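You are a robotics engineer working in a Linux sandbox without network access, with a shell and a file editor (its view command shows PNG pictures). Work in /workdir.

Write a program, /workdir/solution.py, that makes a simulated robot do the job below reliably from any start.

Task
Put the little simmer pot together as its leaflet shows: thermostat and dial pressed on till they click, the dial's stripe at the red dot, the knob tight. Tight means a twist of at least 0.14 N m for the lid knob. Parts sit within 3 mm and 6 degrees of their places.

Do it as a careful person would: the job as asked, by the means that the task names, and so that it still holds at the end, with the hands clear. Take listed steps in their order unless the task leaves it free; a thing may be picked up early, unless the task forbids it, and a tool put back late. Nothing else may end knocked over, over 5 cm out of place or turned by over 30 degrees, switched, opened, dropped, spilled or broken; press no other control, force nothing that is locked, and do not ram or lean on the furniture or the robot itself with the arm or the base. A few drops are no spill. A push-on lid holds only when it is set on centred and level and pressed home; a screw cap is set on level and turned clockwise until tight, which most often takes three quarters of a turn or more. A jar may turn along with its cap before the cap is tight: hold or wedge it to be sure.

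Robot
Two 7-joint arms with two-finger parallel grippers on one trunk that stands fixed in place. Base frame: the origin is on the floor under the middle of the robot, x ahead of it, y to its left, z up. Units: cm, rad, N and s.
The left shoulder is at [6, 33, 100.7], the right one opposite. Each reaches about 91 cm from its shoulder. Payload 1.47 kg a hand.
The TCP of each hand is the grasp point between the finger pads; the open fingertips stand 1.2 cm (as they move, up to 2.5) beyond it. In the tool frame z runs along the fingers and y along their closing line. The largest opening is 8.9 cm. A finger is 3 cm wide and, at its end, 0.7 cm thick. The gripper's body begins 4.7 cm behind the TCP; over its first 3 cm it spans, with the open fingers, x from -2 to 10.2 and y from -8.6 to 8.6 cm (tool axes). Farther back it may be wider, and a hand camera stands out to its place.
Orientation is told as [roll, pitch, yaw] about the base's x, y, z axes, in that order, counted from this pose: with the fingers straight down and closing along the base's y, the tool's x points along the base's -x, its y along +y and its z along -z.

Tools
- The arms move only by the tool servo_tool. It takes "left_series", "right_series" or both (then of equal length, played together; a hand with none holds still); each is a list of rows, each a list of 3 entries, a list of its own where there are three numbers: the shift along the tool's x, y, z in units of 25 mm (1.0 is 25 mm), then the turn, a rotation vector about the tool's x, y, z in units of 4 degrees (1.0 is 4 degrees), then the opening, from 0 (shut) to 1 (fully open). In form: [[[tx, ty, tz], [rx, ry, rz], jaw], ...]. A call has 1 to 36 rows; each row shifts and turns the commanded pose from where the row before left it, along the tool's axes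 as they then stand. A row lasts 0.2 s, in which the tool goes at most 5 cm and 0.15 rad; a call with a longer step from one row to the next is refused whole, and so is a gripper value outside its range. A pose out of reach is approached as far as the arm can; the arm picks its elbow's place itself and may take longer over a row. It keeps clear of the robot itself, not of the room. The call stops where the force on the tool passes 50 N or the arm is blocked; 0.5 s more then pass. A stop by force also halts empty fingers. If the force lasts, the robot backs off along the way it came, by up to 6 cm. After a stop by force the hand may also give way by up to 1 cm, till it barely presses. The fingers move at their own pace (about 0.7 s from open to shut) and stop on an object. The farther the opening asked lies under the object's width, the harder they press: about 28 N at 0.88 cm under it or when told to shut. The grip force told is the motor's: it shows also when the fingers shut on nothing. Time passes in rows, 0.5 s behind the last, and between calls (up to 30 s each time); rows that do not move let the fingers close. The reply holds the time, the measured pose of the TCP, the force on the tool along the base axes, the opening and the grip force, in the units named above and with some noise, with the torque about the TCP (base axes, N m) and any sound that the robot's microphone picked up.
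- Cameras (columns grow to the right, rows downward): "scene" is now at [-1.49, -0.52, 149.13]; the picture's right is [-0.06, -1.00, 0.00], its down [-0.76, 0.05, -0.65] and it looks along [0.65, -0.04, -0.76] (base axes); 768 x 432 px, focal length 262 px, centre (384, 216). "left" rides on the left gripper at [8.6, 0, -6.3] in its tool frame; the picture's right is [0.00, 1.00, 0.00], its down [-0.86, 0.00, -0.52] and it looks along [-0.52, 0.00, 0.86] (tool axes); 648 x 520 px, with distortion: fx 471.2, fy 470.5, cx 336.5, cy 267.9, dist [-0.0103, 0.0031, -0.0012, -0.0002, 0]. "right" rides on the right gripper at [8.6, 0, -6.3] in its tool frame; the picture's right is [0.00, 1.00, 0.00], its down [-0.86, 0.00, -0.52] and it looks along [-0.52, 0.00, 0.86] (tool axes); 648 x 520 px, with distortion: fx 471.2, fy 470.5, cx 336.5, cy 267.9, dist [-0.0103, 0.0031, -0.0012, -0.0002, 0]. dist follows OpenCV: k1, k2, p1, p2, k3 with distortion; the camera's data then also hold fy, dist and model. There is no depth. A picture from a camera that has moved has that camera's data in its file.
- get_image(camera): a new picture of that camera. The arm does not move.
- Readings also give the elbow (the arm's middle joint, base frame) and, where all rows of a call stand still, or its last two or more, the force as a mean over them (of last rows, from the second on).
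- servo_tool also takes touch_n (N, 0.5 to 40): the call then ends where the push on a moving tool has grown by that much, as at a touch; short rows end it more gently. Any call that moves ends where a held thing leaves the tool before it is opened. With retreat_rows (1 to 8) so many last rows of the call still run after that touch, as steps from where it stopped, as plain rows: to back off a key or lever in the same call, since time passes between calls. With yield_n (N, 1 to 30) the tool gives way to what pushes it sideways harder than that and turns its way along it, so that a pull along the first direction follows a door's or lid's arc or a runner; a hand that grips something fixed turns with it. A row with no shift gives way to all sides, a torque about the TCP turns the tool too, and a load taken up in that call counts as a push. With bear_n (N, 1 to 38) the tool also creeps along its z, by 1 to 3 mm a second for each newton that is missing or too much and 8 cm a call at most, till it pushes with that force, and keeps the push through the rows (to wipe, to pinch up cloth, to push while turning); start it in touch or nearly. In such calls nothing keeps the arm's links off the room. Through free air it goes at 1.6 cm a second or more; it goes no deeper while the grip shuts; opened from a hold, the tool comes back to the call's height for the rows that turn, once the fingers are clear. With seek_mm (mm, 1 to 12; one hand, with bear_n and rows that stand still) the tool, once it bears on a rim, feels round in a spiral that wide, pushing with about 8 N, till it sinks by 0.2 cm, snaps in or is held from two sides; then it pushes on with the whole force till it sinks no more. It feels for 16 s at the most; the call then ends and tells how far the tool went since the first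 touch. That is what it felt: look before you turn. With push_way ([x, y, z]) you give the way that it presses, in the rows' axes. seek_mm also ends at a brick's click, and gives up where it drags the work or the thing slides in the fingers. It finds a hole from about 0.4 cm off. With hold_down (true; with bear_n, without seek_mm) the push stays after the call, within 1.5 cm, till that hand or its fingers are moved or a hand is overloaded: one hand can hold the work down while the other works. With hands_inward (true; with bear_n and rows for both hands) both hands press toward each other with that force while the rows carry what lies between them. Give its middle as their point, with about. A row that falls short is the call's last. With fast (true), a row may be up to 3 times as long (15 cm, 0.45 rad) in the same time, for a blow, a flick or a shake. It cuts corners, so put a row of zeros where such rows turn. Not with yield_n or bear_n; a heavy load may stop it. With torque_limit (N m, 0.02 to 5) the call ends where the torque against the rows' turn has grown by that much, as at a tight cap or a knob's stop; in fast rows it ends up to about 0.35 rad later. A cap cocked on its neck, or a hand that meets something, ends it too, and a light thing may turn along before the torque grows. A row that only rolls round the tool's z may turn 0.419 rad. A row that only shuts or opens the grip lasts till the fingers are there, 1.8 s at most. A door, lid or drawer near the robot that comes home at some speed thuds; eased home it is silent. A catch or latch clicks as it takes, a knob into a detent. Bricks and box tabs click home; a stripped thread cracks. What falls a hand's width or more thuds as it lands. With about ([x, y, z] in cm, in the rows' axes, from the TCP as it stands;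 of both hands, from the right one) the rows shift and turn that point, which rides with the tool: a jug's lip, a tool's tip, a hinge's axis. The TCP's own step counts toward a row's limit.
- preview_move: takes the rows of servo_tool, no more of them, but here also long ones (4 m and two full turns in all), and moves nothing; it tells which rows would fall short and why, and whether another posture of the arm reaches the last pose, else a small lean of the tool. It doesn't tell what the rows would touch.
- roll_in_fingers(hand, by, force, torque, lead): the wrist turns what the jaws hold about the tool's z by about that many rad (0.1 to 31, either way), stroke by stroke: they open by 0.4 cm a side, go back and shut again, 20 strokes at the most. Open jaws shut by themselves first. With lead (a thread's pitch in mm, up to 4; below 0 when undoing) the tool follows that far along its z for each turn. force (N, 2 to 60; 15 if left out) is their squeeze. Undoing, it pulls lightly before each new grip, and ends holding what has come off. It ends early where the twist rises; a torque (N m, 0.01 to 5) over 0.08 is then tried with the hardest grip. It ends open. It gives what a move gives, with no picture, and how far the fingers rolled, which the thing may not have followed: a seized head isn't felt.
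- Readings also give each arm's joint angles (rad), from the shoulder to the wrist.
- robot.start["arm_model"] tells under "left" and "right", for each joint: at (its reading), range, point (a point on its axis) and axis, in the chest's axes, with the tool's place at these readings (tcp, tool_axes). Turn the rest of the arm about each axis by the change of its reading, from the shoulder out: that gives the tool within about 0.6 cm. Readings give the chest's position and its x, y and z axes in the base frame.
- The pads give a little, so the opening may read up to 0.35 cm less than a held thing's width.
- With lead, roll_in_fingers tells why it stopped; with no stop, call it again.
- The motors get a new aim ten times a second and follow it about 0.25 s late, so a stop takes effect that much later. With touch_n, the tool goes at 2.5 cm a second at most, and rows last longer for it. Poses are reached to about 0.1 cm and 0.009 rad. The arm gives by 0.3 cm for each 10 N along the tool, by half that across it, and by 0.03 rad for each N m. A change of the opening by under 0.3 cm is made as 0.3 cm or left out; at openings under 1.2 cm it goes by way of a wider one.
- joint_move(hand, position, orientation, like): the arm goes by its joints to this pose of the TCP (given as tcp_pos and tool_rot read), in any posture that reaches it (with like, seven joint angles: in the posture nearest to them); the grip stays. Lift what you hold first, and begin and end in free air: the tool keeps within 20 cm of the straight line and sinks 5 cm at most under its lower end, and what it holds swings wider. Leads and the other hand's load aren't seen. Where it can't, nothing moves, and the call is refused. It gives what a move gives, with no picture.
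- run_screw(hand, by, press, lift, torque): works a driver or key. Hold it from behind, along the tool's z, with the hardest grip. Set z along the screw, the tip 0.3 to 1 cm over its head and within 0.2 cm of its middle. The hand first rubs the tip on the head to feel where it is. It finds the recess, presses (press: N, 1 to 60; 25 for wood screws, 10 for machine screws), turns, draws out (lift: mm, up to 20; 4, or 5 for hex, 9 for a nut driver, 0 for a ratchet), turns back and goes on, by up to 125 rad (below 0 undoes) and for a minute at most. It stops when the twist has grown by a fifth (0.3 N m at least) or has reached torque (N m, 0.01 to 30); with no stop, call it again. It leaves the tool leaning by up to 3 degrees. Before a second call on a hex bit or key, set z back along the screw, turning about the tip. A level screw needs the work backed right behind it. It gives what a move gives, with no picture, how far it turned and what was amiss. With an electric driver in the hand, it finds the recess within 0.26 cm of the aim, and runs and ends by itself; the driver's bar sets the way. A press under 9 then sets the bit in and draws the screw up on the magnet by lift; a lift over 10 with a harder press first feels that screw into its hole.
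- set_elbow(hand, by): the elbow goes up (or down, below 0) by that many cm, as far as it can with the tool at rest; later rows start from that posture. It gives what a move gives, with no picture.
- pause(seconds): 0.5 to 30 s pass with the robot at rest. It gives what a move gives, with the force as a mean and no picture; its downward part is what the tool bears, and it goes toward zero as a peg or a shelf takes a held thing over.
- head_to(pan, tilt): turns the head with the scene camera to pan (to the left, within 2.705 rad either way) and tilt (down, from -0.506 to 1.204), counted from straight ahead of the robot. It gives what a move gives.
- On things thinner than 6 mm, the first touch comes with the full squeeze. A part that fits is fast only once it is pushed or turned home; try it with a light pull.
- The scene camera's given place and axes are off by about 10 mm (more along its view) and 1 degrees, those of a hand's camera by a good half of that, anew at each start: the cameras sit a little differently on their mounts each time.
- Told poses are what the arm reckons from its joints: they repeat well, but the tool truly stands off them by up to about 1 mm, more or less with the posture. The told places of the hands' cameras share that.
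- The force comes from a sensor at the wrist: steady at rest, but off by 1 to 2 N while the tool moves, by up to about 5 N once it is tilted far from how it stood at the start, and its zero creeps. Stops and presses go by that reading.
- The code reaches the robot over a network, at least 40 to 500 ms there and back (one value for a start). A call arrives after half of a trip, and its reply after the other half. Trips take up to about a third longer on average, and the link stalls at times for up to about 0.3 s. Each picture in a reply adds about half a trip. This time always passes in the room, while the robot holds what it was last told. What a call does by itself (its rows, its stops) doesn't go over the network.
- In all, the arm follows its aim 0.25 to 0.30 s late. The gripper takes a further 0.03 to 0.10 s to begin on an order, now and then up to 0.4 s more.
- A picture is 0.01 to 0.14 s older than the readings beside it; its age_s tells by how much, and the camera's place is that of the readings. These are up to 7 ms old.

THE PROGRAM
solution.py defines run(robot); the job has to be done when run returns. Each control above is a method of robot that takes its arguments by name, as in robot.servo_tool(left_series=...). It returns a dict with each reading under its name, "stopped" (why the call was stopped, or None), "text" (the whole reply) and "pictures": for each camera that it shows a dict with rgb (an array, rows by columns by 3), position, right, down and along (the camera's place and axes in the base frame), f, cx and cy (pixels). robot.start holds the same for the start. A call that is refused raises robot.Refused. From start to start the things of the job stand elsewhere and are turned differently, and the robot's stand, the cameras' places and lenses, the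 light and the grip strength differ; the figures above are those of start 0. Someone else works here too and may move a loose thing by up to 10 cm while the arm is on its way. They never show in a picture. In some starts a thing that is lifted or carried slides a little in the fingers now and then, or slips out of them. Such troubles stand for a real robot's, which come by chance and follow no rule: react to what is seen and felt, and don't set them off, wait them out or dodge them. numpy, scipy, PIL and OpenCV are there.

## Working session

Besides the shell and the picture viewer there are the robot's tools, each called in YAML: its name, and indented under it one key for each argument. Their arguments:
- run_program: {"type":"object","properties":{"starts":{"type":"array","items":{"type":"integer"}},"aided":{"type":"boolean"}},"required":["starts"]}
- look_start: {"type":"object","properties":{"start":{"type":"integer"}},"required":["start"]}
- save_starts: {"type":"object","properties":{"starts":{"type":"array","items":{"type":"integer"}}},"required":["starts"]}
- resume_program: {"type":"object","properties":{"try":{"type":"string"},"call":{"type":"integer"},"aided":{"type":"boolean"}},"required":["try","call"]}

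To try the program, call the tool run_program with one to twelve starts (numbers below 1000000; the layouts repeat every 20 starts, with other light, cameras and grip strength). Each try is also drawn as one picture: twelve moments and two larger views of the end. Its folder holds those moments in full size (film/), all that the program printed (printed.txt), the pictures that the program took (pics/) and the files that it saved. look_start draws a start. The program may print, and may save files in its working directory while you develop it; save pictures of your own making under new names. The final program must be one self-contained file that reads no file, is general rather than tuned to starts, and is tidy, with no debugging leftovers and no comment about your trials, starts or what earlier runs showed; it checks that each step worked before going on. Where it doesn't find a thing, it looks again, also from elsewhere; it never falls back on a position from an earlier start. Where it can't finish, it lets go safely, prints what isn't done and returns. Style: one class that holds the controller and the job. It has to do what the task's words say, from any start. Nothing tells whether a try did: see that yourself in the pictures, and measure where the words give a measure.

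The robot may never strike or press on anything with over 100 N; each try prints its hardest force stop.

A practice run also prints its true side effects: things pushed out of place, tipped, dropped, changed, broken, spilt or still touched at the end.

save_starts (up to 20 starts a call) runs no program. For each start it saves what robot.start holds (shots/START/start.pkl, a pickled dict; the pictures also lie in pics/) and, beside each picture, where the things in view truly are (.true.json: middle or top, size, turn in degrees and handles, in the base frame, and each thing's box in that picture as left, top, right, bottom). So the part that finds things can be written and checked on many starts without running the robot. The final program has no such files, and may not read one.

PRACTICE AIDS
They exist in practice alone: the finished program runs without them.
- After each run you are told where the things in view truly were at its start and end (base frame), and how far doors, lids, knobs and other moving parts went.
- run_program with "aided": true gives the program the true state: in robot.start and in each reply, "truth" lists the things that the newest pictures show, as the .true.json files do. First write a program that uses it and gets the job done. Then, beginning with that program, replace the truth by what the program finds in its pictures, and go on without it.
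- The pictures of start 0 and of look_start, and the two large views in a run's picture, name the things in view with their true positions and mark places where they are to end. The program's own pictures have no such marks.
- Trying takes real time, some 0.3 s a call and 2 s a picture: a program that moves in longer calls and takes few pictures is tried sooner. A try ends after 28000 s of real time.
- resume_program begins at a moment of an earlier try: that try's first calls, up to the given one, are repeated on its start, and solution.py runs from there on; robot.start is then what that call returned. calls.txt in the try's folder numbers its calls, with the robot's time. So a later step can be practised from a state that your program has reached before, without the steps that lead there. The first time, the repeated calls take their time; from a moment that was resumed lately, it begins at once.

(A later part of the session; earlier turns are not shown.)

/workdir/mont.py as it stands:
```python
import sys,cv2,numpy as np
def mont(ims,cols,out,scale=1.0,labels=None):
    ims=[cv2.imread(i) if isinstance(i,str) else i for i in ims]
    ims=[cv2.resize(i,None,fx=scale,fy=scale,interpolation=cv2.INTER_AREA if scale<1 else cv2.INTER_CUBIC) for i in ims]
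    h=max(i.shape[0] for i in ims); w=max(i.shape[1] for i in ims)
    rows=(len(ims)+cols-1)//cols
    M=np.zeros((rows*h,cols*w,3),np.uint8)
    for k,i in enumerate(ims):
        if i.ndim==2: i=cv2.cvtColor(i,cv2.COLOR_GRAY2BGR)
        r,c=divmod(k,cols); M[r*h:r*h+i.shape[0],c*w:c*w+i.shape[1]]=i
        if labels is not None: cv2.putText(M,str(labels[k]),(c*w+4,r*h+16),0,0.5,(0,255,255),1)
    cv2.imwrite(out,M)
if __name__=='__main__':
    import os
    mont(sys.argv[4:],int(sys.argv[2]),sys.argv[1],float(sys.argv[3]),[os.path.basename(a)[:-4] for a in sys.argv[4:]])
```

```bash
cd /workdir && cat src/c_vision.py
```

```text
# --------------------------------------------------------------------------------------------- vision


def make_view(picture, hand, width):
    """A picture freed of distortion, with its edges and the told camera pose."""
    lens = np.array([[picture['f'], 0, picture['cx']], [0, picture.get('fy', picture['f']), picture['cy']], [0, 0, 1]])
    size = picture['rgb'].shape[1::-1]
    maps = cv2.initUndistortRectifyMap(lens, np.array(picture.get('dist', np.zeros(5))), None, lens, size, cv2.CV_32F)
    rgb = cv2.remap(picture['rgb'].astype(np.float32), *maps, cv2.INTER_CUBIC, borderMode=cv2.BORDER_REPLICATE)
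    rgb = cv2.GaussianBlur(np.maximum(rgb, 0), (0, 0), 0.75)
    told = frame(picture['position'])
    told[:3, :3] = Rotation.from_matrix(np.c_[picture['right'], picture['down'], picture['along']]).as_matrix()
    tensor = edge_tensor(rgb)
    return Record(rgb=cv2.convertScaleAbs(rgb), lens=lens, told=told, tensor=tensor, field=edge_field(tensor),
                  hand=hand, blockers=[(hand_solids(width)[:8], hand)])


def hue_of(view):
    """Red and blue against green, as logarithms."""
    log = np.log(cv2.GaussianBlur(np.float32(view.rgb), (0, 0), 0.9) + 4)
    return log[..., ::2] - log[..., 1:2]


def correct(view, camera):
    """Sets the view's true pose and sorts its colours, given how the camera sits and how it renders grey."""
    red, blue = cv2.split(hue_of(view) - np.float32(camera.cast))
    light = view.rgb[..., 1]
    wood = (red > 0.09) & (red < 0.38) & (blue < -0.24) & (blue > -0.75)
    grey = (abs(red) < 0.13) & (abs(blue) < 0.2)
    view.tints = {'wood': wood, 'grey': grey, 'dark': grey & (light < 0.67 * np.median(light[wood | grey])),
                  'orange': (red > 0.4) & (blue < -0.45), 'blue': (blue > 0.2) & (red < -0.12),
                  'gold': (red < 0.34) & ((blue < -0.52) | (light > 200))}
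    view.pose = frame(camera.offset) @ view.told @ camera.mount
    return view


def edge_tensor(rgb):
    """Products of the colour gradients, relative to the local brightness."""
    bright = cv2.GaussianBlur(rgb.mean(2), (0, 0), 5)[..., None] + 30
    gx, gy = (cv2.Sobel(rgb, -1, *way) / (8 * bright) for way in ((1, 0), (0, 1)))
    return np.dstack([(gx * gx).mean(2), (gx * gy).mean(2), (gy * gy).mean(2)])


def edge_field(tensor):
    """Edge directions as doubled angles, of length near 1 on a clear edge and near 0 elsewhere."""
    xx, xy, yy = cv2.split(tensor)
    return np.dstack([xx - yy, 2 * xy]) / (xx + yy + FAINT_EDGE ** 2)[..., None]


FAINT_EDGE = 0.022


def doubled(normals):
    return np.stack([normals[..., 0] ** 2 - normals[..., 1] ** 2, 2 * normals[..., 0] * normals[..., 1]], -1)


def project(view, points):
    seen = apply(inv(view.pose), points) @ view.lens.T
    return seen[..., :2] / np.maximum(seen[..., 2:], 0.5)


def on_level(view, pixel, z):
    """The point at height z that a pixel shows."""
    ray = view.pose[:3, :3] @ inv(view.lens) @ (*pixel, 1)
    return view.pose[:3, 3] + ray * (z - view.pose[2, 3]) / ray[2]


def sample(image, pixels):
    return cv2.remap(np.asarray(image, np.float32), np.float32(pixels), None, cv2.INTER_LINEAR)


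def in_sight(view, points, blockers=()):
    pixels = project(view, points)
    seen = ((pixels > 4) & (pixels < np.array(view.rgb.shape[1::-1]) - 5)).all(1)
    for solids, pose in [*view.blockers, *blockers]:
        local = inv(pose)
        seen &= ~hidden(solids, apply(local, points), apply(local, view.pose[:3, 3]), 0.12)
    return seen


def contour(view, part, edges, pose, blockers=()):
    """The points of a part's edges that the view shows, in the part's frame, and their normals in the picture."""
    eye = apply(inv(pose), view.pose[:3, 3])
    side = np.cross(edges[:, 3:6], edges[:, :3] - eye)
    side /= norm(side, axis=1)[:, None]
    side, edges = np.vstack([side, -side[edges[:, 9] > 0]]), np.vstack([edges, edges[edges[:, 9] > 0]])
    points, out, rounding = edges[:, :3] + side * edges[:, 9:], edges[:, 6:9], edges[:, 9]
    rod = ~out.any(1)
    seen = (rounding == 0) | rod | ((side * out).sum(1) > 0.93)
    seen &= ~hidden(part.solids, points, eye, -0.05 - np.where(rod, 0, 0.35 * rounding))
    seen &= in_sight(view, apply(pose, points), blockers)
    points, tangents = points[seen], edges[seen, 3:6]
    along = project(view, apply(pose, points + 0.01 * tangents)) - project(view, apply(pose, points))
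    return points, along[:, ::-1] * (1, -1) / norm(along, axis=1)[:, None]


def match(view, pixels, normals, reach):
    """For each pixel, how far along its normal the best edge lies, and how clear that edge is."""
    steps = np.arange(-reach - 1, reach + 1.1, 0.5)
    xx, xy, yy = np.moveaxis(sample(view.tensor, pixels[:, None] + steps[:, None] * normals[:, None]), 2, 0)
    nx, ny = normals.T[:, :, None]
    power = xx * nx * nx + 2 * xy * nx * ny + yy * ny * ny
    strength = cv2.GaussianBlur(np.maximum(power, 0) / np.sqrt(xx + yy + 1e-9), (5, 1), 0.9)
    before, here, after = strength[:, :-2], strength[:, 1:-1], strength[:, 2:]
    clear = np.where((here > before) & (here >= after), here ** 2 / (here ** 2 + FAINT_EDGE ** 2), 0)
    best = np.arange(len(pixels)), (clear * here ** 0.3 * np.exp(-(steps[1:-1] / reach) ** 2)).argmax(1)
    bend = np.minimum(before[best] - 2 * here[best] + after[best], -1e-9)
    return steps[1:-1][best[1]] + 0.25 * np.clip((before[best] - after[best]) / bend, -1, 1), clear[best]


def fit(view, part, pose, slack, pivot=None, blockers=(), edges=None, reaches=(4, 2.5, 1.5), start=(0,) * 6):
    """Moves a part's pose onto the edges of the view.  `slack` tells how freely it may shift along and turn
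    about the axes of `pivot`, `start` at how many times the slack to begin.  Returns the pose and the share
    of its visible edges that were found."""
    edges = part.edges if edges is None else edges
    pivot = frame(pose[:3, 3]) if pivot is None else pivot
    slack, change, score = np.array(slack, float), np.array(start, float), 0.0

    def posed(amounts):
        return pivot @ nudge(amounts * slack) @ inv(pivot) @ pose

    for reach in reaches:
        points, normals = contour(view, part, edges, posed(change), blockers)
        if len(points) < 12:
            return pose, 0.0

        def across(amounts):
            return (project(view, apply(posed(amounts), points)) * normals).sum(1)

        offsets, clear = match(view, project(view, apply(posed(change), points)), normals, reach)
        here = across(change)
        slopes = np.array([across(change + step) - here for step in 0.01 * np.eye(6)]).T / 0.01
        step, miss = np.zeros(6), offsets
        for scale in (reach, reach / 2, reach / 3, reach / 3):
            weighted = slopes.T * clear / (1 + (miss / scale) ** 2) ** 2 / 2
            pull = np.diag(1 / (1 + (change + step) ** 2))
            step = np.linalg.solve(weighted @ slopes + pull, weighted @ offsets - pull @ change)
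            miss = offsets - slopes @ step
        change = change + step
        score = np.mean(clear * np.exp(-(miss / 1.3) ** 2))
    return posed(change), score


def search(view, part, edges, poses, reach, blockers=()):
    """Tries each pose with level shifts up to `reach`.  Returns (score, pose) pairs, the best first."""
    middle = middle_of(part, poses[0])
    size = view.lens[0, 0] / norm(middle - view.pose[:3, 3])
    stride = max(1.0, reach * size / 8)
    steps = np.arange(-round(reach * size / stride), round(reach * size / stride) + 1) * stride
    shifts = np.array(list(product(steps, steps)))
    field = cv2.GaussianBlur(view.field, (0, 0), 0.6 * stride)
    found = []
    for pose in poses:
        points, normals = contour(view, part, edges, pose, blockers)
        if len(points) > 5:
            pixels = project(view, apply(pose, points))
            scores = (sample(field, pixels + shifts[:, None]) * doubled(normals)).sum((1, 2)) / (len(points) + 6)
            moved = on_level(view, project(view, middle) + shifts[scores.argmax()], middle[2])
            found.append((scores.max(), shifted(pose, *(moved - middle))))
    return sorted(found, key=lambda pair: -pair[0])


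def from_above(view, image, corner, cell, size, z):
    """The image laid on the level z, as a grid indexed [y, x] that begins at `corner`."""
    grid = np.array([[cell, 0, corner[0]], [0, cell, corner[1]], [0, 0, z], [0, 0, 1]])
    return cv2.warpPerspective(np.asarray(image, np.float32), view.lens @ inv(view.pose)[:3] @ grid, size,
                               flags=cv2.INTER_LINEAR | cv2.WARP_INVERSE_MAP)


def candidates(view, part, z, area, by_rims):
    """The places within area (x0, x1, y0, y1) at level z that look most like the part's circles, or its colour."""
    cell = 0.1 if by_rims and part.small else 0.2
    margin = part.radius + 1.5
    corner = np.array(area[::2]) - margin
    size = tuple(int((area[i + 1] - area[i] + 2 * margin) / cell) for i in (0, 2))
    tint = from_above(view, view.tints[part.tint], corner, cell, size, z)
    if by_rims:
        blur = max(0.3, 0.4 * cell * view.lens[0, 0] / (view.pose[2, 3] - z))
        flat = from_above(view, cv2.GaussianBlur(np.float32(view.rgb), (0, 0), blur), corner, cell, size, z)
        field = edge_field(edge_tensor(cv2.GaussianBlur(flat, (0, 0), 0.7)))
        offsets = np.stack(np.meshgrid(*2 * [np.arange(-int(margin / cell), int(margin / cell) + 1)]), -1) * cell
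        radius = norm(offsets, axis=2) + 1e-9
        band = sum(np.exp(-((radius - rim) / cell) ** 2) / rim for rim in part.rims)
        kernel = doubled(offsets / radius[..., None]) * (band / band.sum())[..., None]
        score = sum(cv2.filter2D(field[..., i], -1, kernel[..., i]) for i in (0, 1))
        score *= np.minimum(0.4 + 4 * cv2.GaussianBlur(tint, (0, 0), part.radius / cell), 1)
    else:
        spread = 0.45 * part.radius / cell
        score = cv2.GaussianBlur(tint, (0, 0), spread) - cv2.GaussianBlur(tint, (0, 0), 2.5 * spread)
    span = int(1 / cell) * 2 + 1
    rows, columns = np.nonzero((score == cv2.dilate(score, np.ones((span, span)))) & (score > 0.14))
    places = corner + cell * np.c_[columns, rows][np.argsort(-score[rows, columns])]
    return places[((places > area[::2]) & (places < area[1::2])).all(1)]


ON_TABLE = (1, 1, 0, 0, 0, 0.3)
SCATTER = np.random.default_rng(0).normal(size=(3000, 6)) * np.linspace(0.7, 3, 3000)[:, None]


def settle_on_edges(view, part, pose, reach, blockers=(), turn_known=False, slack=ON_TABLE):
    """Fits a part that rests near the pose, in any turn about the vertical."""
    def best_turns(edges, about, period, step, shift, count):
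        angles = np.arange(-2, 3) * step if turn_known else np.arange(0, period, step)
        turned = [about @ frame(yaw=angle) @ inv(about) @ pose for angle in angles]
        sectors = {}
        for _, start in search(view, part, edges, turned, shift, blockers):
            sectors.setdefault(round(turn_of(start @ inv(pose))[2] * 2), start)
        return list(sectors.values())[:count]

    if abs(pose[2, 2]) > 0.9 and len(part.rounds):
        for _, start in search(view, part, part.rounds, [pose], reach, blockers):
            pose, _ = fit(view, part, start, (1, 1, 0, 0, 0, 0), None, blockers, part.rounds)
        starts = [pose]
        if len(part.marks):
            step = 0.09 if part.small else 0.045
            starts = [start for shift in (0, 0.12 * part.radius)
                      for start in best_turns(part.marks, frame(pose[:3, 3]), part.period, step, shift, 2)]
    else:
        starts = best_turns(part.edges, frame(middle_of(part, pose)), 2 * pi, pi / 30, max(reach, 0.6), 9)
    fits = [fit(view, part, start, slack, None, blockers) for start in starts]
    return max(fits, default=(pose, 0.0),
               key=lambda pair: pair[1] * (1 + tint_share(view, part, pair[0], blockers)) * gleam(view, part, pair[0]))


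def fit_freely(view, part, pose, slack, pivot, blockers=()):
    """Like `fit`, but it also begins from the most promising of many poses scattered widely round the given one."""
    points, normals = contour(view, part, part.edges, pose, blockers)
    if len(points) < 12:
        return pose, 0.0
    few = slice(None, None, len(points) // 200 + 1)
    local, normals, changes = apply(inv(pivot) @ pose, points[few]), normals[few], SCATTER * slack
    pixels = project(view, apply(pivot, local + changes[:, None, :3] + np.cross(changes[:, None, 3:], local)))
    promise = (sample(cv2.GaussianBlur(view.field, (0, 0), 2), pixels) * doubled(normals)).sum((1, 2))

    def tried(start):
        found, score = fit(view, part, pose, slack, pivot, blockers, None, (6, 4, 2.5), start)
        move = inv(pivot) @ found @ inv(pose) @ pivot
        change = np.r_[move[:3, 3], turn_of(move)] / np.maximum(slack, 1e-6)
        return score - 0.04 * np.log1p(change @ change / 5), change

    _, best = max(map(tried, [np.zeros(6), *SCATTER[np.argsort(-promise)[:8]]]), key=lambda pair: pair[0])
    return fit(view, part, pose, slack, pivot, blockers, None, (2.5, 1.5), best)


def settle_roughly(view, part, pose, reach, turn_known):
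    """The same for a camera whose place is known only roughly."""
    return max((settle_on_edges(view, part, shifted(pose, z=z), reach, (), turn_known, (1, 1, 1, 0.02, 0.02, 0.3))
                for z in np.arange(-3, 4) * 0.6), key=lambda pair: pair[1])


def tint_share(view, part, pose, blockers=(), patch=None):
    """How much of a circle (radius, z) on the part shows its colour."""
    body = apply(pose, ring(*patch or part.patch)[:, :3])
    body = body[in_sight(view, body, blockers)]
    return sample(view.tints[part.tint], project(view, body)[None]).mean() if len(body) else 0.0


def gleam(view, part, pose):
    """A factor from 1 to 2 that tells how much brighter than the table the part's steel cap shines, if it has one."""
    if not part.cap:
        return 1.0
    points = apply(pose, ring(*part.cap)[:, :3])
    points = points[(points - points.mean(0)) @ (view.pose[:3, 3] - pose[:3, 3]) > 0]
    light = view.rgb[..., 1]
    return np.clip(sample(light, project(view, points)[None]).max() / np.median(light[view.tints['wood']]), 1, 2)


def sight_share(view, part, pose, blockers=()):
    return in_sight(view, apply(pose, part.edges[:, :3]), blockers).mean()


def calibrate(views, part, poses):
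    """From the part's pose in each view, finds where it truly stands and how the camera sits on its mount."""
    first, unknowns = poses[0], np.zeros(10)

    def solution(values):
        return frame(first[:3, 3] + values[:3], heading(first) + values[3]), nudge(values[4:])

    def misses(values):
        pose, mount = solution(values)
        for view in views:
            view.pose = view.told @ mount
        return np.concatenate([values[4:] / (0.5, 0.5, 0.5, 0.02, 0.02, 0.02)] + [
            clear * ((project(view, apply(pose, points)) * normals).sum(1) - found)
            for view, points, normals, found, clear in matches])

    for reach in (2, 4, 2):
        matches = []
        for view, pose in zip(views, poses):
            points, normals = contour(view, part, part.edges, pose)
            pixels = project(view, apply(pose, points))
            offsets, clear = match(view, pixels, normals, reach)
            matches.append((view, points, normals, (pixels * normals).sum(1) + offsets, clear))
        for loss in ('soft_l1', 'cauchy'):
            unknowns = least_squares(misses, unknowns, loss=loss).x
        error = np.median(abs(misses(unknowns)))
        poses = [solution(unknowns)[0]] * len(views)
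    return *solution(unknowns), error


def bare_table(views, corner, cell, size, z):
    """A grid of the level z: 1 where wood was seen, -1 where only something else was, else 0."""
    wood = sum(from_above(view, cv2.blur(np.float32(view.tints['wood']), (3, 3)), corner, cell, size, z)
               for view in views)
    seen = sum(from_above(view, np.ones_like(view.tints['wood']), corner, cell, size, z) for view in views)
    return np.where(seen > 0.9, 2 * np.minimum(wood, 1) - 1, 0).astype(np.float32)


def map_table(views, base):
    """The table's area (x0, x1, y0, y1) and the pose of the middle of the leaflet's foot."""
    cell, half = 0.5, 140
    offsets = (np.arange(2 * half + 1) - half) * cell
    bare = bare_table(views, base[:2, 3] + offsets[0], cell, (len(offsets),) * 2, base[2, 3])

    def brink(profile, side, nearest, farthest):
        fall = side * np.convolve(profile, np.repeat((-1, 1), 6), 'same')
        likely = (side * offsets > nearest) & (side * offsets < farthest)
        return offsets[np.where(likely, fall, -99).argmax()] - cell / 2

    front = brink(bare[abs(offsets) < 40].mean(0), -1, 15, 40)
    right, left = (brink(bare[:, abs(offsets) < 15].mean(1), side, 35, 65) for side in (-1, 1))
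    x, y = np.meshgrid(*2 * [offsets[abs(offsets) < LEAFLET_WIDTH / 2 + 4]])
    best = []
    for yaw in np.arange(-0.24, 0.25, 0.02):
        behind, along = x * np.cos(yaw) + y * np.sin(yaw), abs(y * np.cos(yaw) - x * np.sin(yaw))
        foot = np.where(along < LEAFLET_WIDTH / 2, -np.sign(behind), 2.0 * (behind > 0)) * (abs(behind) < 2.5)
        score = cv2.filter2D(bare, -1, foot) - 1e6 * ~np.outer(abs(offsets) < 20, (offsets > 8) & (offsets < 35))
        row, column = np.unravel_index(score.argmax(), score.shape)
        best.append((score.max(), offsets[column], offsets[row], yaw))
    _, ahead, aside, yaw = max(best)
    return (np.array((front, ahead + 20, right, left)) + np.repeat(base[:2, 3], 2),
            frame(base[:3, 3] + (ahead, aside, 0), yaw))
```

run_program:
  starts: [138,139,140,141,142,143,144,145,146,147,153,156]

```text
start 138: the program ran to its end; ended at 1026 s after 516 calls; force stops 0; side effects: none; picture: runs/027_start138/film.png
truly, at the start (base frame, cm): simmer pot base middle [47.8, 1.0, 76.8], turned -85.0 degrees; gold heat shield middle [50.3, 45.6, 74.7], turned -40.0 degrees; ceramic spacer middle [34.1, 13.8, 74.9], turned 17.0 degrees; ceramic spacer middle [33.5, 19.2, 74.9], turned -132.0 degrees; ceramic spacer middle [30.8, 6.6, 74.9], turned 121.0 degrees; grey heating plate middle [31.5, 33.2, 75.0], turned 168.0 degrees; white pot shell middle [48.5, 19.5, 79.1], turned 0.0 degrees; black side handle middle [32.9, -5.3, 75.0], turned 178.0 degrees; black side handle middle [31.8, -17.7, 75.0], turned -114.0 degrees; little crock middle [58.5, -36.3, 78.0], turned 88.0 degrees; little glass lid middle [37.5, -38.7, 76.4], turned 54.0 degrees; blue thermostat middle [47.6, 29.4, 75.0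], turned -166.0 degrees; lid knob middle [44.4, -18.6, 75.3], turned 123.0 degrees; orange dial middle [23.8, -28.8, 74.9], turned -111.0 degrees; simmer pot leaflet middle [70.9, 7.5, 87.3], turned -92.0 degrees
truly, at the end (base frame, cm): simmer pot base middle [47.9, 1.0, 76.8], turned -85.0 degrees; white pot shell middle [50.8, 1.3, 81.3], turned 95.0 degrees; black side handle middle [50.1, 10.3, 84.9], turned 95.0 degrees; black side handle middle [51.5, -7.7, 84.9], turned -85.0 degrees; little crock middle [50.8, 1.3, 83.7], turned 87.0 degrees; little glass lid middle [50.8, 1.3, 89.4], turned 50.0 degrees; lid knob middle [50.8, 1.3, 92.1], turned 132.0 degrees; orange dial middle [41.0, 0.5, 77.1], turned -86.0 degrees

start 139: the program ran to its end; ended at 1077 s after 515 calls; force stops 0; side effects: none; picture: runs/027_start139/film.png
truly, at the start (base frame, cm): simmer pot base middle [48.1, -4.0, 76.8], turned -90.0 degrees; gold heat shield middle [71.2, 32.2, 74.7], turned 19.0 degrees; ceramic spacer middle [40.8, 24.6, 74.9], turned -102.0 degrees; ceramic spacer middle [54.3, 28.3, 74.9], turned -94.0 degrees; ceramic spacer middle [30.7, -8.5, 74.9], turned 132.0 degrees; grey heating plate middle [38.6, 35.5, 75.0], turned 139.0 degrees; white pot shell middle [51.5, 13.8, 79.1], turned 5.0 degrees; black side handle middle [32.8, -16.6, 75.0], turned 82.0 degrees; black side handle middle [35.2, -46.7, 75.0], turned 63.0 degrees; little crock middle [50.2, -24.1, 78.0], turned -67.0 degrees; little glass lid middle [48.2, -45.5, 76.4], turned 94.0 degrees; blue thermostat middle [35.8, 12.0, 75.0], turned -50.0 degrees; lid knob middle [33.0, -24.8, 75.3], turned 19.0 degrees; orange dial middle [30.4, -32.6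, 74.9], turned 160.0 degrees; simmer pot leaflet middle [77.5, -5.8, 87.3], turned -91.0 degrees
truly, at the end (base frame, cm): simmer pot base middle [48.2, -4.0, 76.8], turned -90.0 degrees; white pot shell middle [51.0, -3.9, 81.3], turned -90.0 degrees; black side handle middle [51.1, -12.9, 84.9], turned -90.0 degrees; black side handle middle [51.1, 5.1, 84.9], turned 90.0 degrees; little crock middle [50.9, -3.8, 83.7], turned -58.0 degrees; little glass lid middle [51.0, -3.8, 89.4], turned 97.0 degrees; lid knob middle [51.0, -3.8, 92.1], turned 21.0 degrees; orange dial middle [41.3, -4.0, 77.1], turned -88.0 degrees
the fingers met something on their way to the plate

start 140: the program ran to its end; ended at 1293 s after 586 calls; force stops 0; side effects: none; picture: runs/027_start140/film.png
truly, at the start (base frame, cm): simmer pot base middle [59.6, 0.2, 76.8], turned -93.0 degrees; gold heat shield middle [88.2, 38.2, 74.7], turned -159.0 degrees; ceramic spacer middle [45.1, 3.3, 74.9], turned 152.0 degrees; ceramic spacer middle [43.8, 8.4, 74.9], turned 92.0 degrees; ceramic spacer middle [46.6, 25.5, 74.9], turned -47.0 degrees; grey heating plate middle [57.1, 37.3, 75.0], turned 11.0 degrees; white pot shell middle [68.1, 19.8, 79.1], turned -11.0 degrees; black side handle middle [56.1, -17.4, 75.0], turned 48.0 degrees; black side handle middle [54.8, -29.9, 75.0], turned 34.0 degrees; little crock middle [69.0, -18.5, 78.0], turned -94.0 degrees; little glass lid middle [69.0, -39.7, 76.4], turned 32.0 degrees; blue thermostat middle [53.7, 16.9, 75.0], turned -5.0 degrees; lid knob middle [48.7, -14.2, 75.3], turned 21.0 degrees; orange dial middle [44.6, -19.5, 74.9], turned -8.0 degrees
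truly, at the end (base frame, cm): simmer pot base middle [59.7, 0.2, 76.8], turned -93.0 degrees; white pot shell middle [62.5, 0.0, 81.3], turned -93.0 degrees; black side handle middle [62.1, -9.0, 84.9], turned -93.0 degrees; black side handle middle [62.9, 9.0, 84.9], turned 87.0 degrees; little crock middle [62.5, -0.1, 83.7], turned -82.0 degrees; little glass lid middle [62.5, -0.1, 89.4], turned 69.0 degrees; lid knob middle [62.5, -0.1, 92.1], turned 65.0 degrees; orange dial middle [52.8, 0.5, 77.1], turned -94.0 degrees
the spacer is not in the fingers as it should be

start 141: the program ran to its end; ended at 991 s after 541 calls; force stops 0; side effects: none; picture: runs/027_start141/film.png
truly, at the start (base frame, cm): simmer pot base middle [63.2, 1.0, 76.8], turned -90.0 degrees; gold heat shield middle [75.1, 37.8, 74.7], turned -134.0 degrees; ceramic spacer middle [49.2, 14.5, 74.9], turned -141.0 degrees; ceramic spacer middle [46.8, 4.4, 74.9], turned 92.0 degrees; ceramic spacer middle [53.1, 24.6, 74.9], turned 71.0 degrees; grey heating plate middle [55.0, 34.1, 75.0], turned -95.0 degrees; white pot shell middle [68.3, 18.5, 79.1], turned -1.0 degrees; black side handle middle [51.5, -21.2, 75.0], turned 100.0 degrees; black side handle middle [52.9, -41.0, 75.0], turned 72.0 degrees; little crock middle [66.8, -17.7, 78.0], turned -167.0 degrees; little glass lid middle [70.8, -38.4, 76.4], turned 117.0 degrees; blue thermostat middle [56.0, 14.1, 75.0], turned -70.0 degrees; lid knob middle [56.3, -33.8, 75.3], turned -180.0 degrees; orange dial middle [45.3, -35.8, 74.9], turned 176.0 degrees
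truly, at the end (base frame, cm): simmer pot base middle [63.2, 1.0, 76.8], turned -90.0 degrees; white pot shell middle [66.0, 0.8, 81.3], turned -90.0 degrees; black side handle middle [66.1, 9.9, 84.9], turned 90.0 degrees; black side handle middle [66.0, -8.2, 84.9], turned -90.0 degrees; little crock middle [66.2, 0.8, 83.7], turned -134.0 degrees; little glass lid middle [66.2, 0.9, 89.4], turned 179.0 degrees; lid knob middle [66.2, 0.9, 92.1], turned -175.0 degrees; orange dial middle [56.3, 1.0, 77.1], turned -89.0 degrees
the knob is not in the fingers as it should be

start 142: the program ran to its end; ended at 1172 s after 502 calls; force stops 0; side effects: none; picture: runs/027_start142/film.png
truly, at the start (base frame, cm): simmer pot base middle [52.6, 1.6, 76.8], turned -88.0 degrees; gold heat shield middle [68.4, 39.6, 74.7], turned 60.0 degrees; ceramic spacer middle [34.7, 0.5, 74.9], turned -168.0 degrees; ceramic spacer middle [40.2, 14.3, 74.9], turned -104.0 degrees; ceramic spacer middle [44.2, 13.0, 74.9], turned 97.0 degrees; grey heating plate middle [46.7, 36.6, 75.0], turned -157.0 degrees; white pot shell middle [58.5, 19.5, 79.1], turned 0.0 degrees; black side handle middle [51.2, -33.3, 75.0], turned 79.0 degrees; black side handle middle [40.1, -35.9, 75.0], turned 23.0 degrees; little crock middle [53.3, -19.4, 78.0], turned -83.0 degrees; little glass lid middle [62.9, -39.1, 76.4], turned -90.0 degrees; blue thermostat middle [38.0, 8.4, 75.0], turned -179.0 degrees; lid knob middle [38.2, -20.8, 75.3], turned -99.0 degrees; orange dial middle [38.7, -28.7, 74.9], turned 47.0 degrees
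truly, at the end (base frame, cm): simmer pot base middle [52.7, 1.6, 76.8], turned -88.0 degrees; white pot shell middle [55.5, 1.6, 81.3], turned -88.0 degrees; black side handle middle [55.2, 10.6, 84.9], turned 92.0 degrees; black side handle middle [55.9, -7.4, 84.9], turned -88.0 degrees; little crock middle [55.7, 1.6, 83.7], turned -68.0 degrees; little glass lid middle [55.6, 1.7, 89.4], turned -42.0 degrees; lid knob middle [55.6, 1.7, 92.1], turned -112.0 degrees; orange dial middle [45.8, 1.4, 77.1], turned -87.0 degrees

start 143: the program ran to its end; ended at 1115 s after 615 calls; force stops 0; side effects: none; picture: runs/027_start143/film.png
truly, at the start (base frame, cm): simmer pot base middle [43.5, -6.1, 76.8], turned -88.0 degrees; gold heat shield middle [57.5, 32.9, 74.7], turned -58.0 degrees; ceramic spacer middle [32.6, 12.5, 74.9], turned -39.0 degrees; ceramic spacer middle [41.9, 33.5, 74.9], turned -34.0 degrees; ceramic spacer middle [28.0, -6.4, 74.9], turned -34.0 degrees; grey heating plate middle [30.9, 33.5, 75.0], turned 25.0 degrees; white pot shell middle [48.6, 11.5, 79.1], turned 0.0 degrees; black side handle middle [27.3, -35.7, 75.0], turned 78.0 degrees; black side handle middle [38.4, -20.3, 75.0], turned -14.0 degrees; little crock middle [49.9, -24.3, 78.0], turned -91.0 degrees; little glass lid middle [42.5, -43.4, 76.4], turned -113.0 degrees; blue thermostat middle [36.9, 7.4, 75.0], turned 90.0 degrees; lid knob middle [30.6, -22.8, 75.3], turned 143.0 degrees; orange dial middle [30.8, -46.6, 74.9], turned -89.0 degrees; simmer pot leaflet middle [69.9, -0.3, 87.3], turned -88.0 degrees
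truly, at the end (base frame, cm): simmer pot base middle [43.3, -5.4, 76.8], turned -90.0 degrees; white pot shell middle [46.2, -5.3, 81.3], turned -90.0 degrees; black side handle middle [46.1, 3.7, 84.9], turned 90.0 degrees; black side handle middle [46.2, -14.3, 84.9], turned -90.0 degrees; little crock middle [46.2, -5.2, 83.7], turned -68.0 degrees; little glass lid middle [46.2, -5.3, 89.4], turned -109.0 degrees; lid knob middle [46.2, -5.3, 92.1], turned 152.0 degrees; orange dial middle [36.5, -5.4, 77.1], turned -90.0 degrees
stopped in row 6 (left hand): the held thing left the tool; the commanded pose is now the measured one

start 144: the program ran to its end; ended at 1061 s after 542 calls; force stops 0; side effects: none; picture: runs/027_start144/film.png
truly, at the start (base frame, cm): simmer pot base middle [51.6, -0.2, 76.8], turned -92.0 degrees; gold heat shield middle [74.6, 26.7, 74.7], turned 153.0 degrees; ceramic spacer middle [33.6, 3.5, 74.9], turned 78.0 degrees; ceramic spacer middle [59.7, 46.1, 74.9], turned -102.0 degrees; ceramic spacer middle [30.0, -4.2, 74.9], turned 153.0 degrees; grey heating plate middle [37.5, 39.4, 75.0], turned -132.0 degrees; white pot shell middle [52.8, 18.5, 79.1], turned -1.0 degrees; black side handle middle [32.7, -12.2, 75.0], turned 33.0 degrees; black side handle middle [35.3, -33.3, 75.0], turned -19.0 degrees; little crock middle [47.7, -19.2, 78.0], turned -91.0 degrees; little glass lid middle [52.0, -37.3, 76.4], turned -98.0 degrees; blue thermostat middle [51.3, 29.2, 75.0], turned -139.0 degrees; lid knob middle [33.7, -19.6, 75.3], turned 99.0 degrees; orange dial middle [35.1, -40.0, 74.9], turned -141.0 degrees; simmer pot leaflet middle [75.1, -9.4, 87.3], turned -92.0 degrees
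truly, at the end (base frame, cm): simmer pot base middle [51.7, -0.1, 76.8], turned -92.0 degrees; white pot shell middle [54.6, -0.3, 81.3], turned -92.0 degrees; black side handle middle [54.9, 8.7, 84.9], turned 88.0 degrees; black side handle middle [54.3, -9.3, 84.9], turned -92.0 degrees; little crock middle [54.7, -0.2, 83.7], turned -88.0 degrees; little glass lid middle [54.7, -0.2, 89.4], turned -101.0 degrees; lid knob middle [54.7, -0.2, 92.1], turned 84.0 degrees; orange dial middle [44.9, 0.1, 77.1], turned -92.0 degrees

start 145: the program ran to its end; ended at 1018 s after 547 calls; force stops 0; side effects: none; picture: runs/027_start145/film.png
truly, at the start (base frame, cm): simmer pot base middle [42.7, 1.2, 76.8], turned -90.0 degrees; gold heat shield middle [56.4, 39.8, 74.7], turned -62.0 degrees; ceramic spacer middle [27.4, 25.2, 74.9], turned 51.0 degrees; ceramic spacer middle [35.5, 12.4, 74.9], turned -107.0 degrees; ceramic spacer middle [35.4, -13.9, 74.9], turned -36.0 degrees; grey heating plate middle [33.7, 37.2, 75.0], turned -65.0 degrees; white pot shell middle [51.4, 20.2, 79.1], turned -3.0 degrees; black side handle middle [26.1, -20.6, 75.0], turned 148.0 degrees; black side handle middle [27.4, -10.1, 75.0], turned -151.0 degrees; little crock middle [49.1, -18.9, 78.0], turned -110.0 degrees; little glass lid middle [49.5, -39.0, 76.4], turned 6.0 degrees; blue thermostat middle [29.9, 16.8, 75.0], turned 135.0 degrees; lid knob middle [29.0, -31.2, 75.3], turned 136.0 degrees; orange dial middle [36.1, -28.8, 74.9], turned 172.0 degrees; simmer pot leaflet middle [73.6, -7.7, 87.3], turned -85.0 degrees
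truly, at the end (base frame, cm): simmer pot base middle [42.9, 1.2, 76.8], turned -90.0 degrees; white pot shell middle [45.7, 1.2, 81.3], turned -90.0 degrees; black side handle middle [45.7, -7.8, 84.9], turned -90.0 degrees; black side handle middle [45.7, 10.3, 84.9], turned 90.0 degrees; little crock middle [45.8, 1.3, 83.7], turned -109.0 degrees; little glass lid middle [45.7, 1.2, 89.4], turned 8.0 degrees; lid knob middle [45.7, 1.2, 92.1], turned 143.0 degrees; orange dial middle [36.0, 1.3, 77.1], turned -90.0 degrees

start 146: the program ran to its end; ended at 1426 s after 618 calls; force stops 0; side effects: none; picture: runs/027_start146/film.png
truly, at the start (base frame, cm): simmer pot base middle [60.8, -0.1, 76.8], turned -85.0 degrees; gold heat shield middle [71.5, 38.3, 74.7], turned -77.0 degrees; ceramic spacer middle [47.4, 21.3, 74.9], turned -52.0 degrees; ceramic spacer middle [52.0, 21.2, 74.9], turned -33.0 degrees; ceramic spacer middle [56.8, 15.9, 74.9], turned 90.0 degrees; grey heating plate middle [50.6, 39.1, 75.0], turned -79.0 degrees; white pot shell middle [72.3, 20.3, 79.1], turned -4.0 degrees; black side handle middle [54.3, -17.5, 75.0], turned -94.0 degrees; black side handle middle [46.1, -14.3, 75.0], turned 96.0 degrees; little crock middle [66.5, -18.7, 78.0], turned -92.0 degrees; little glass lid middle [70.3, -35.9, 76.4], turned 83.0 degrees; blue thermostat middle [52.8, 12.2, 75.0], turned -97.0 degrees; lid knob middle [46.4, -30.6, 75.3], turned 159.0 degrees; orange dial middle [53.1, -36.6, 74.9], turned 62.0 degrees
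truly, at the end (base frame, cm): simmer pot base middle [60.7, 0.0, 76.8], turned -85.0 degrees; white pot shell middle [63.5, 0.3, 81.3], turned -85.0 degrees; black side handle middle [62.7, 9.3, 84.9], turned 95.0 degrees; black side handle middle [64.3, -8.7, 84.9], turned -85.0 degrees; little crock middle [63.6, 0.3, 83.7], turned -85.0 degrees; little glass lid middle [63.6, 0.2, 89.4], turned 163.0 degrees; lid knob middle [63.6, 0.2, 92.1], turned 156.0 degrees; orange dial middle [53.9, -0.6, 77.1], turned -84.0 degrees
the thermostat is not in the fingers as it should be
stopped in row 6 (left hand): the held thing left the tool; the commanded pose is now the measured one
stopped in row 5 (left hand): the held thing left the tool; the commanded pose is now the measured one
stopped in row 4 (right hand): the held thing left the tool; the commanded pose is now the measured one

start 147: the program ran to its end; ended at 1008 s after 531 calls; force stops 0; side effects: none; picture: runs/027_start147/film.png
truly, at the start (base frame, cm): simmer pot base middle [48.8, 0.2, 76.8], turned -90.0 degrees; gold heat shield middle [55.1, 39.6, 74.7], turned -89.0 degrees; ceramic spacer middle [41.3, 22.9, 74.9], turned -10.0 degrees; ceramic spacer middle [38.4, 17.9, 74.9], turned 4.0 degrees; ceramic spacer middle [30.0, 15.8, 74.9], turned 14.0 degrees; grey heating plate middle [35.4, 37.0, 75.0], turned 152.0 degrees; white pot shell middle [55.1, 20.9, 79.1], turned -8.0 degrees; black side handle middle [32.0, -12.3, 75.0], turned -98.0 degrees; black side handle middle [32.6, 9.3, 75.0], turned 2.0 degrees; little crock middle [54.6, -18.6, 78.0], turned -81.0 degrees; little glass lid middle [51.2, -39.4, 76.4], turned -10.0 degrees; blue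 thermostat middle [38.9, 12.7, 75.0], turned 74.0 degrees; lid knob middle [38.0, -24.9, 75.3], turned -122.0 degrees; orange dial middle [40.1, -31.9, 74.9], turned 67.0 degrees
truly, at the end (base frame, cm): simmer pot base middle [48.7, 0.3, 76.8], turned -91.0 degrees; white pot shell middle [51.5, 0.3, 81.3], turned -91.0 degrees; black side handle middle [51.5, -8.7, 84.9], turned -91.0 degrees; black side handle middle [51.7, 9.3, 84.9], turned 89.0 degrees; little crock middle [51.7, 0.2, 83.7], turned -53.0 degrees; little glass lid middle [51.5, 0.2, 89.4], turned -10.0 degrees; lid knob middle [51.5, 0.2, 92.1], turned -115.0 degrees; orange dial middle [41.8, 0.4, 77.1], turned -91.0 degrees

start 153: the program ran to its end; ended at 1064 s after 544 calls; force stops 0; side effects: none; picture: runs/027_start153/film.png
truly, at the start (base frame, cm): simmer pot base middle [66.6, 1.0, 76.8], turned -85.0 degrees; gold heat shield middle [74.9, 39.9, 74.7], turned -155.0 degrees; ceramic spacer middle [51.1, 2.5, 74.9], turned -54.0 degrees; ceramic spacer middle [44.7, -9.3, 74.9], turned -174.0 degrees; ceramic spacer middle [49.2, -2.7, 74.9], turned -69.0 degrees; grey heating plate middle [52.2, 39.9, 75.0], turned 69.0 degrees; white pot shell middle [69.0, 21.2, 79.1], turned -2.0 degrees; black side handle middle [49.3, -19.9, 75.0], turned 73.0 degrees; black side handle middle [48.2, -34.7, 75.0], turned 102.0 degrees; little crock middle [65.1, -20.0, 78.0], turned -111.0 degrees; little glass lid middle [71.0, -39.6, 76.4], turned 112.0 degrees; blue thermostat middle [49.2, 18.5, 75.3], turned -71.0 degrees; lid knob middle [49.0, -25.5, 75.3], turned -85.0 degrees; orange dial middle [54.2, -40.9, 74.9], turned 122.0 degrees
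truly, at the end (base frame, cm): simmer pot base middle [66.6, 0.9, 76.8], turned -85.0 degrees; white pot shell middle [69.5, 1.1, 81.3], turned -85.0 degrees; black side handle middle [68.7, 10.1, 84.9], turned 95.0 degrees; black side handle middle [70.3, -7.9, 84.9], turned -85.0 degrees; little crock middle [69.4, 1.0, 83.7], turned -99.0 degrees; little glass lid middle [69.4, 1.1, 89.4], turned -176.0 degrees; lid knob middle [69.4, 1.1, 92.1], turned -95.0 degrees; orange dial middle [59.8, 0.3, 77.1], turned -84.0 degrees

start 156: the program ran to its end; ended at 1358 s after 601 calls; force stops 0; side effects: none; picture: runs/027_start156/film.png
truly, at the start (base frame, cm): simmer pot base middle [42.9, 0.5, 76.8], turned -88.0 degrees; gold heat shield middle [63.4, 34.6, 74.7], turned -93.0 degrees; ceramic spacer middle [26.1, 7.4, 74.9], turned -177.0 degrees; ceramic spacer middle [56.2, -3.1, 74.9], turned 103.0 degrees; ceramic spacer middle [26.7, 24.2, 74.9], turned 105.0 degrees; grey heating plate middle [36.8, 42.8, 75.0], turned -9.0 degrees; white pot shell middle [48.5, 19.5, 79.1], turned 0.0 degrees; black side handle middle [33.3, -27.0, 75.0], turned -81.0 degrees; black side handle middle [32.8, -16.1, 75.0], turned 141.0 degrees; little crock middle [47.1, -19.2, 78.0], turned 2.0 degrees; little glass lid middle [64.2, -33.8, 76.4], turned -14.0 degrees; blue thermostat middle [36.7, 32.2, 75.0], turned 74.0 degrees; lid knob middle [24.9, -20.0, 75.3], turned -152.0 degrees; orange dial middle [41.3, -30.8, 74.9], turned 100.0 degrees; simmer pot leaflet middle [70.3, 3.9, 87.3], turned -95.0 degrees
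truly, at the end (base frame, cm): simmer pot base middle [42.9, 0.4, 76.8], turned -88.0 degrees; white pot shell middle [45.9, 0.5, 81.3], turned -88.0 degrees; black side handle middle [46.2, -8.5, 84.9], turned -88.0 degrees; black side handle middle [45.5, 9.5, 84.9], turned 92.0 degrees; little crock middle [46.1, 0.5, 83.7], turned 10.0 degrees; little glass lid middle [46.0, 0.5, 89.4], turned -13.0 degrees; lid knob middle [46.0, 0.5, 92.1], turned -112.0 degrees; orange dial middle [36.1, 0.2, 77.1], turned -89.0 degrees
the handle does not lie as it was seen
the knob is not in the fingers as it should be
```

```bash
cd /workdir; ls v | head -50; ls shots | head -30; ls runs/027_start138/pics/*.png | xargs -n1 basename | tr '\n' ' '
```

```text
a.png
b.png
0
1
10
11
12
13
14
15
16
17
18
19
2
3
4
5
6
7
8
9
000_left.png 000_right.png 000_scene.png 004_right.png 007_right.png 009_right.png 012_right.png 014_right.png 018_right.png 020_right.png 024_left.png 027_left.png 029_left.png 032_left.png 036_left.png 038_left.png 042_right.png 052_right.png 060_right.png 075_right.png 089_right.png 095_left.png 104_left.png 110_left.png 120_left.png 123_left.png 132_left.png 144_left.png 152_left.png 164_left.png 173_left.png 178_left.png 188_left.png 202_left.png 211_left.png 216_left.png 226_left.png 228_left.png 237_left.png 242_left.png 252_left.png 254_left.png 262_left.png 268_left.png 277_left.png 279_left.png 288_left.png 293_left.png 303_left.png 305_left.png 313_left.png 319_left.png 328_left.png 330_left.png 339_left.png 344_left.png 353_left.png 355_left.png 364_left.png 369_left.png 378_left.png 382_right.png 390_right.png 395_right.png 405_right.png 407_right.png 415_right.png 421_right.png 430_right.png 432_right.png 440_right.png 446_right.png 455_right.png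 474_right.png 563_left.png 565_left.png 
```

View /workdir/runs/027_start138/film.png

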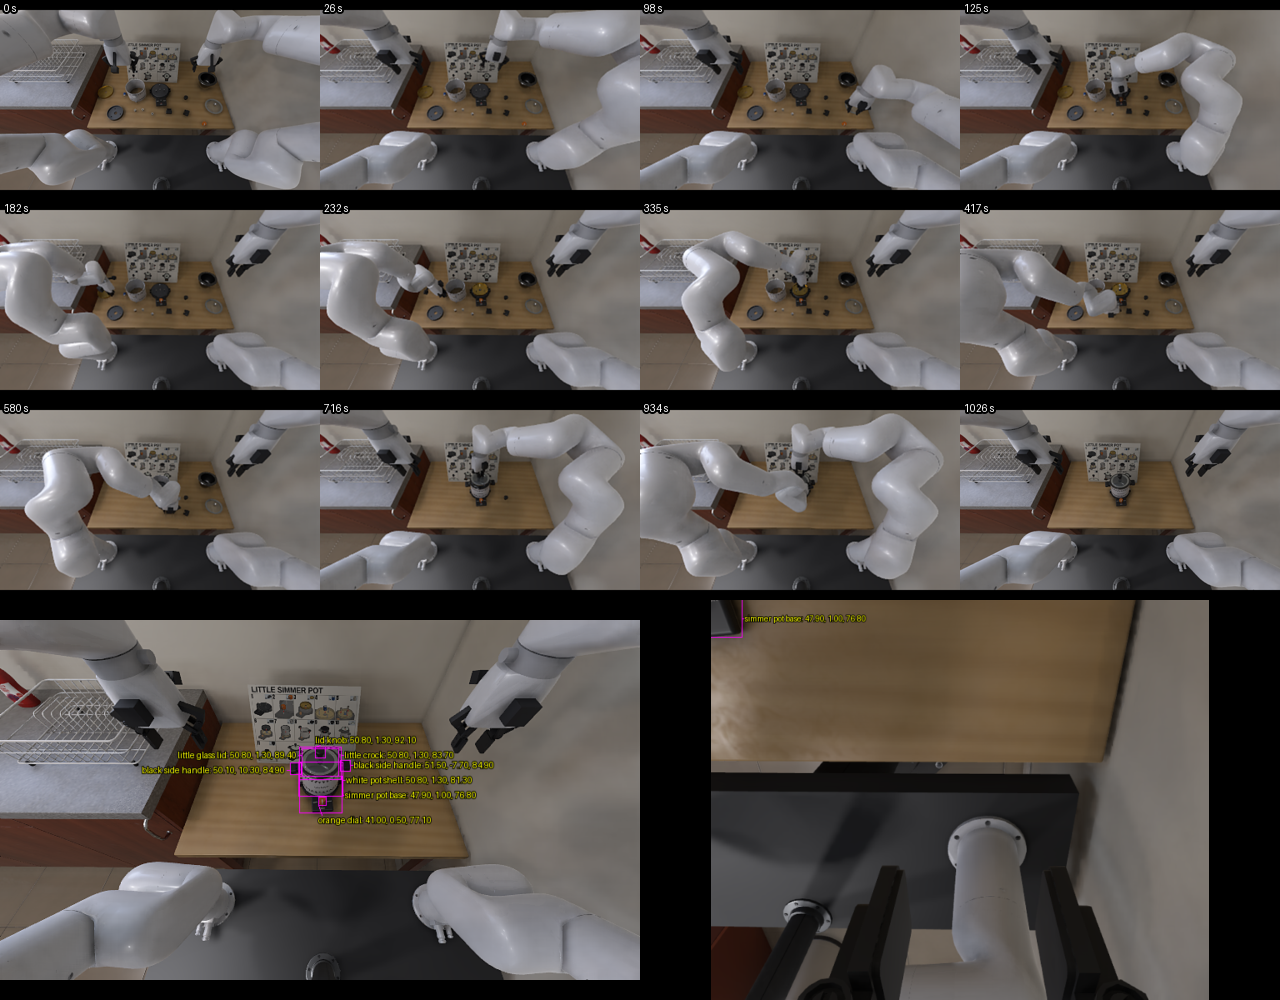

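```bash
cd /workdir && p() { ls runs/027_start$1/pics/*.png | tail -n 2; }; python3 mont.py v/a.png 2 1.0 $(p 138) $(p 139)
```

```text
(no output)
```

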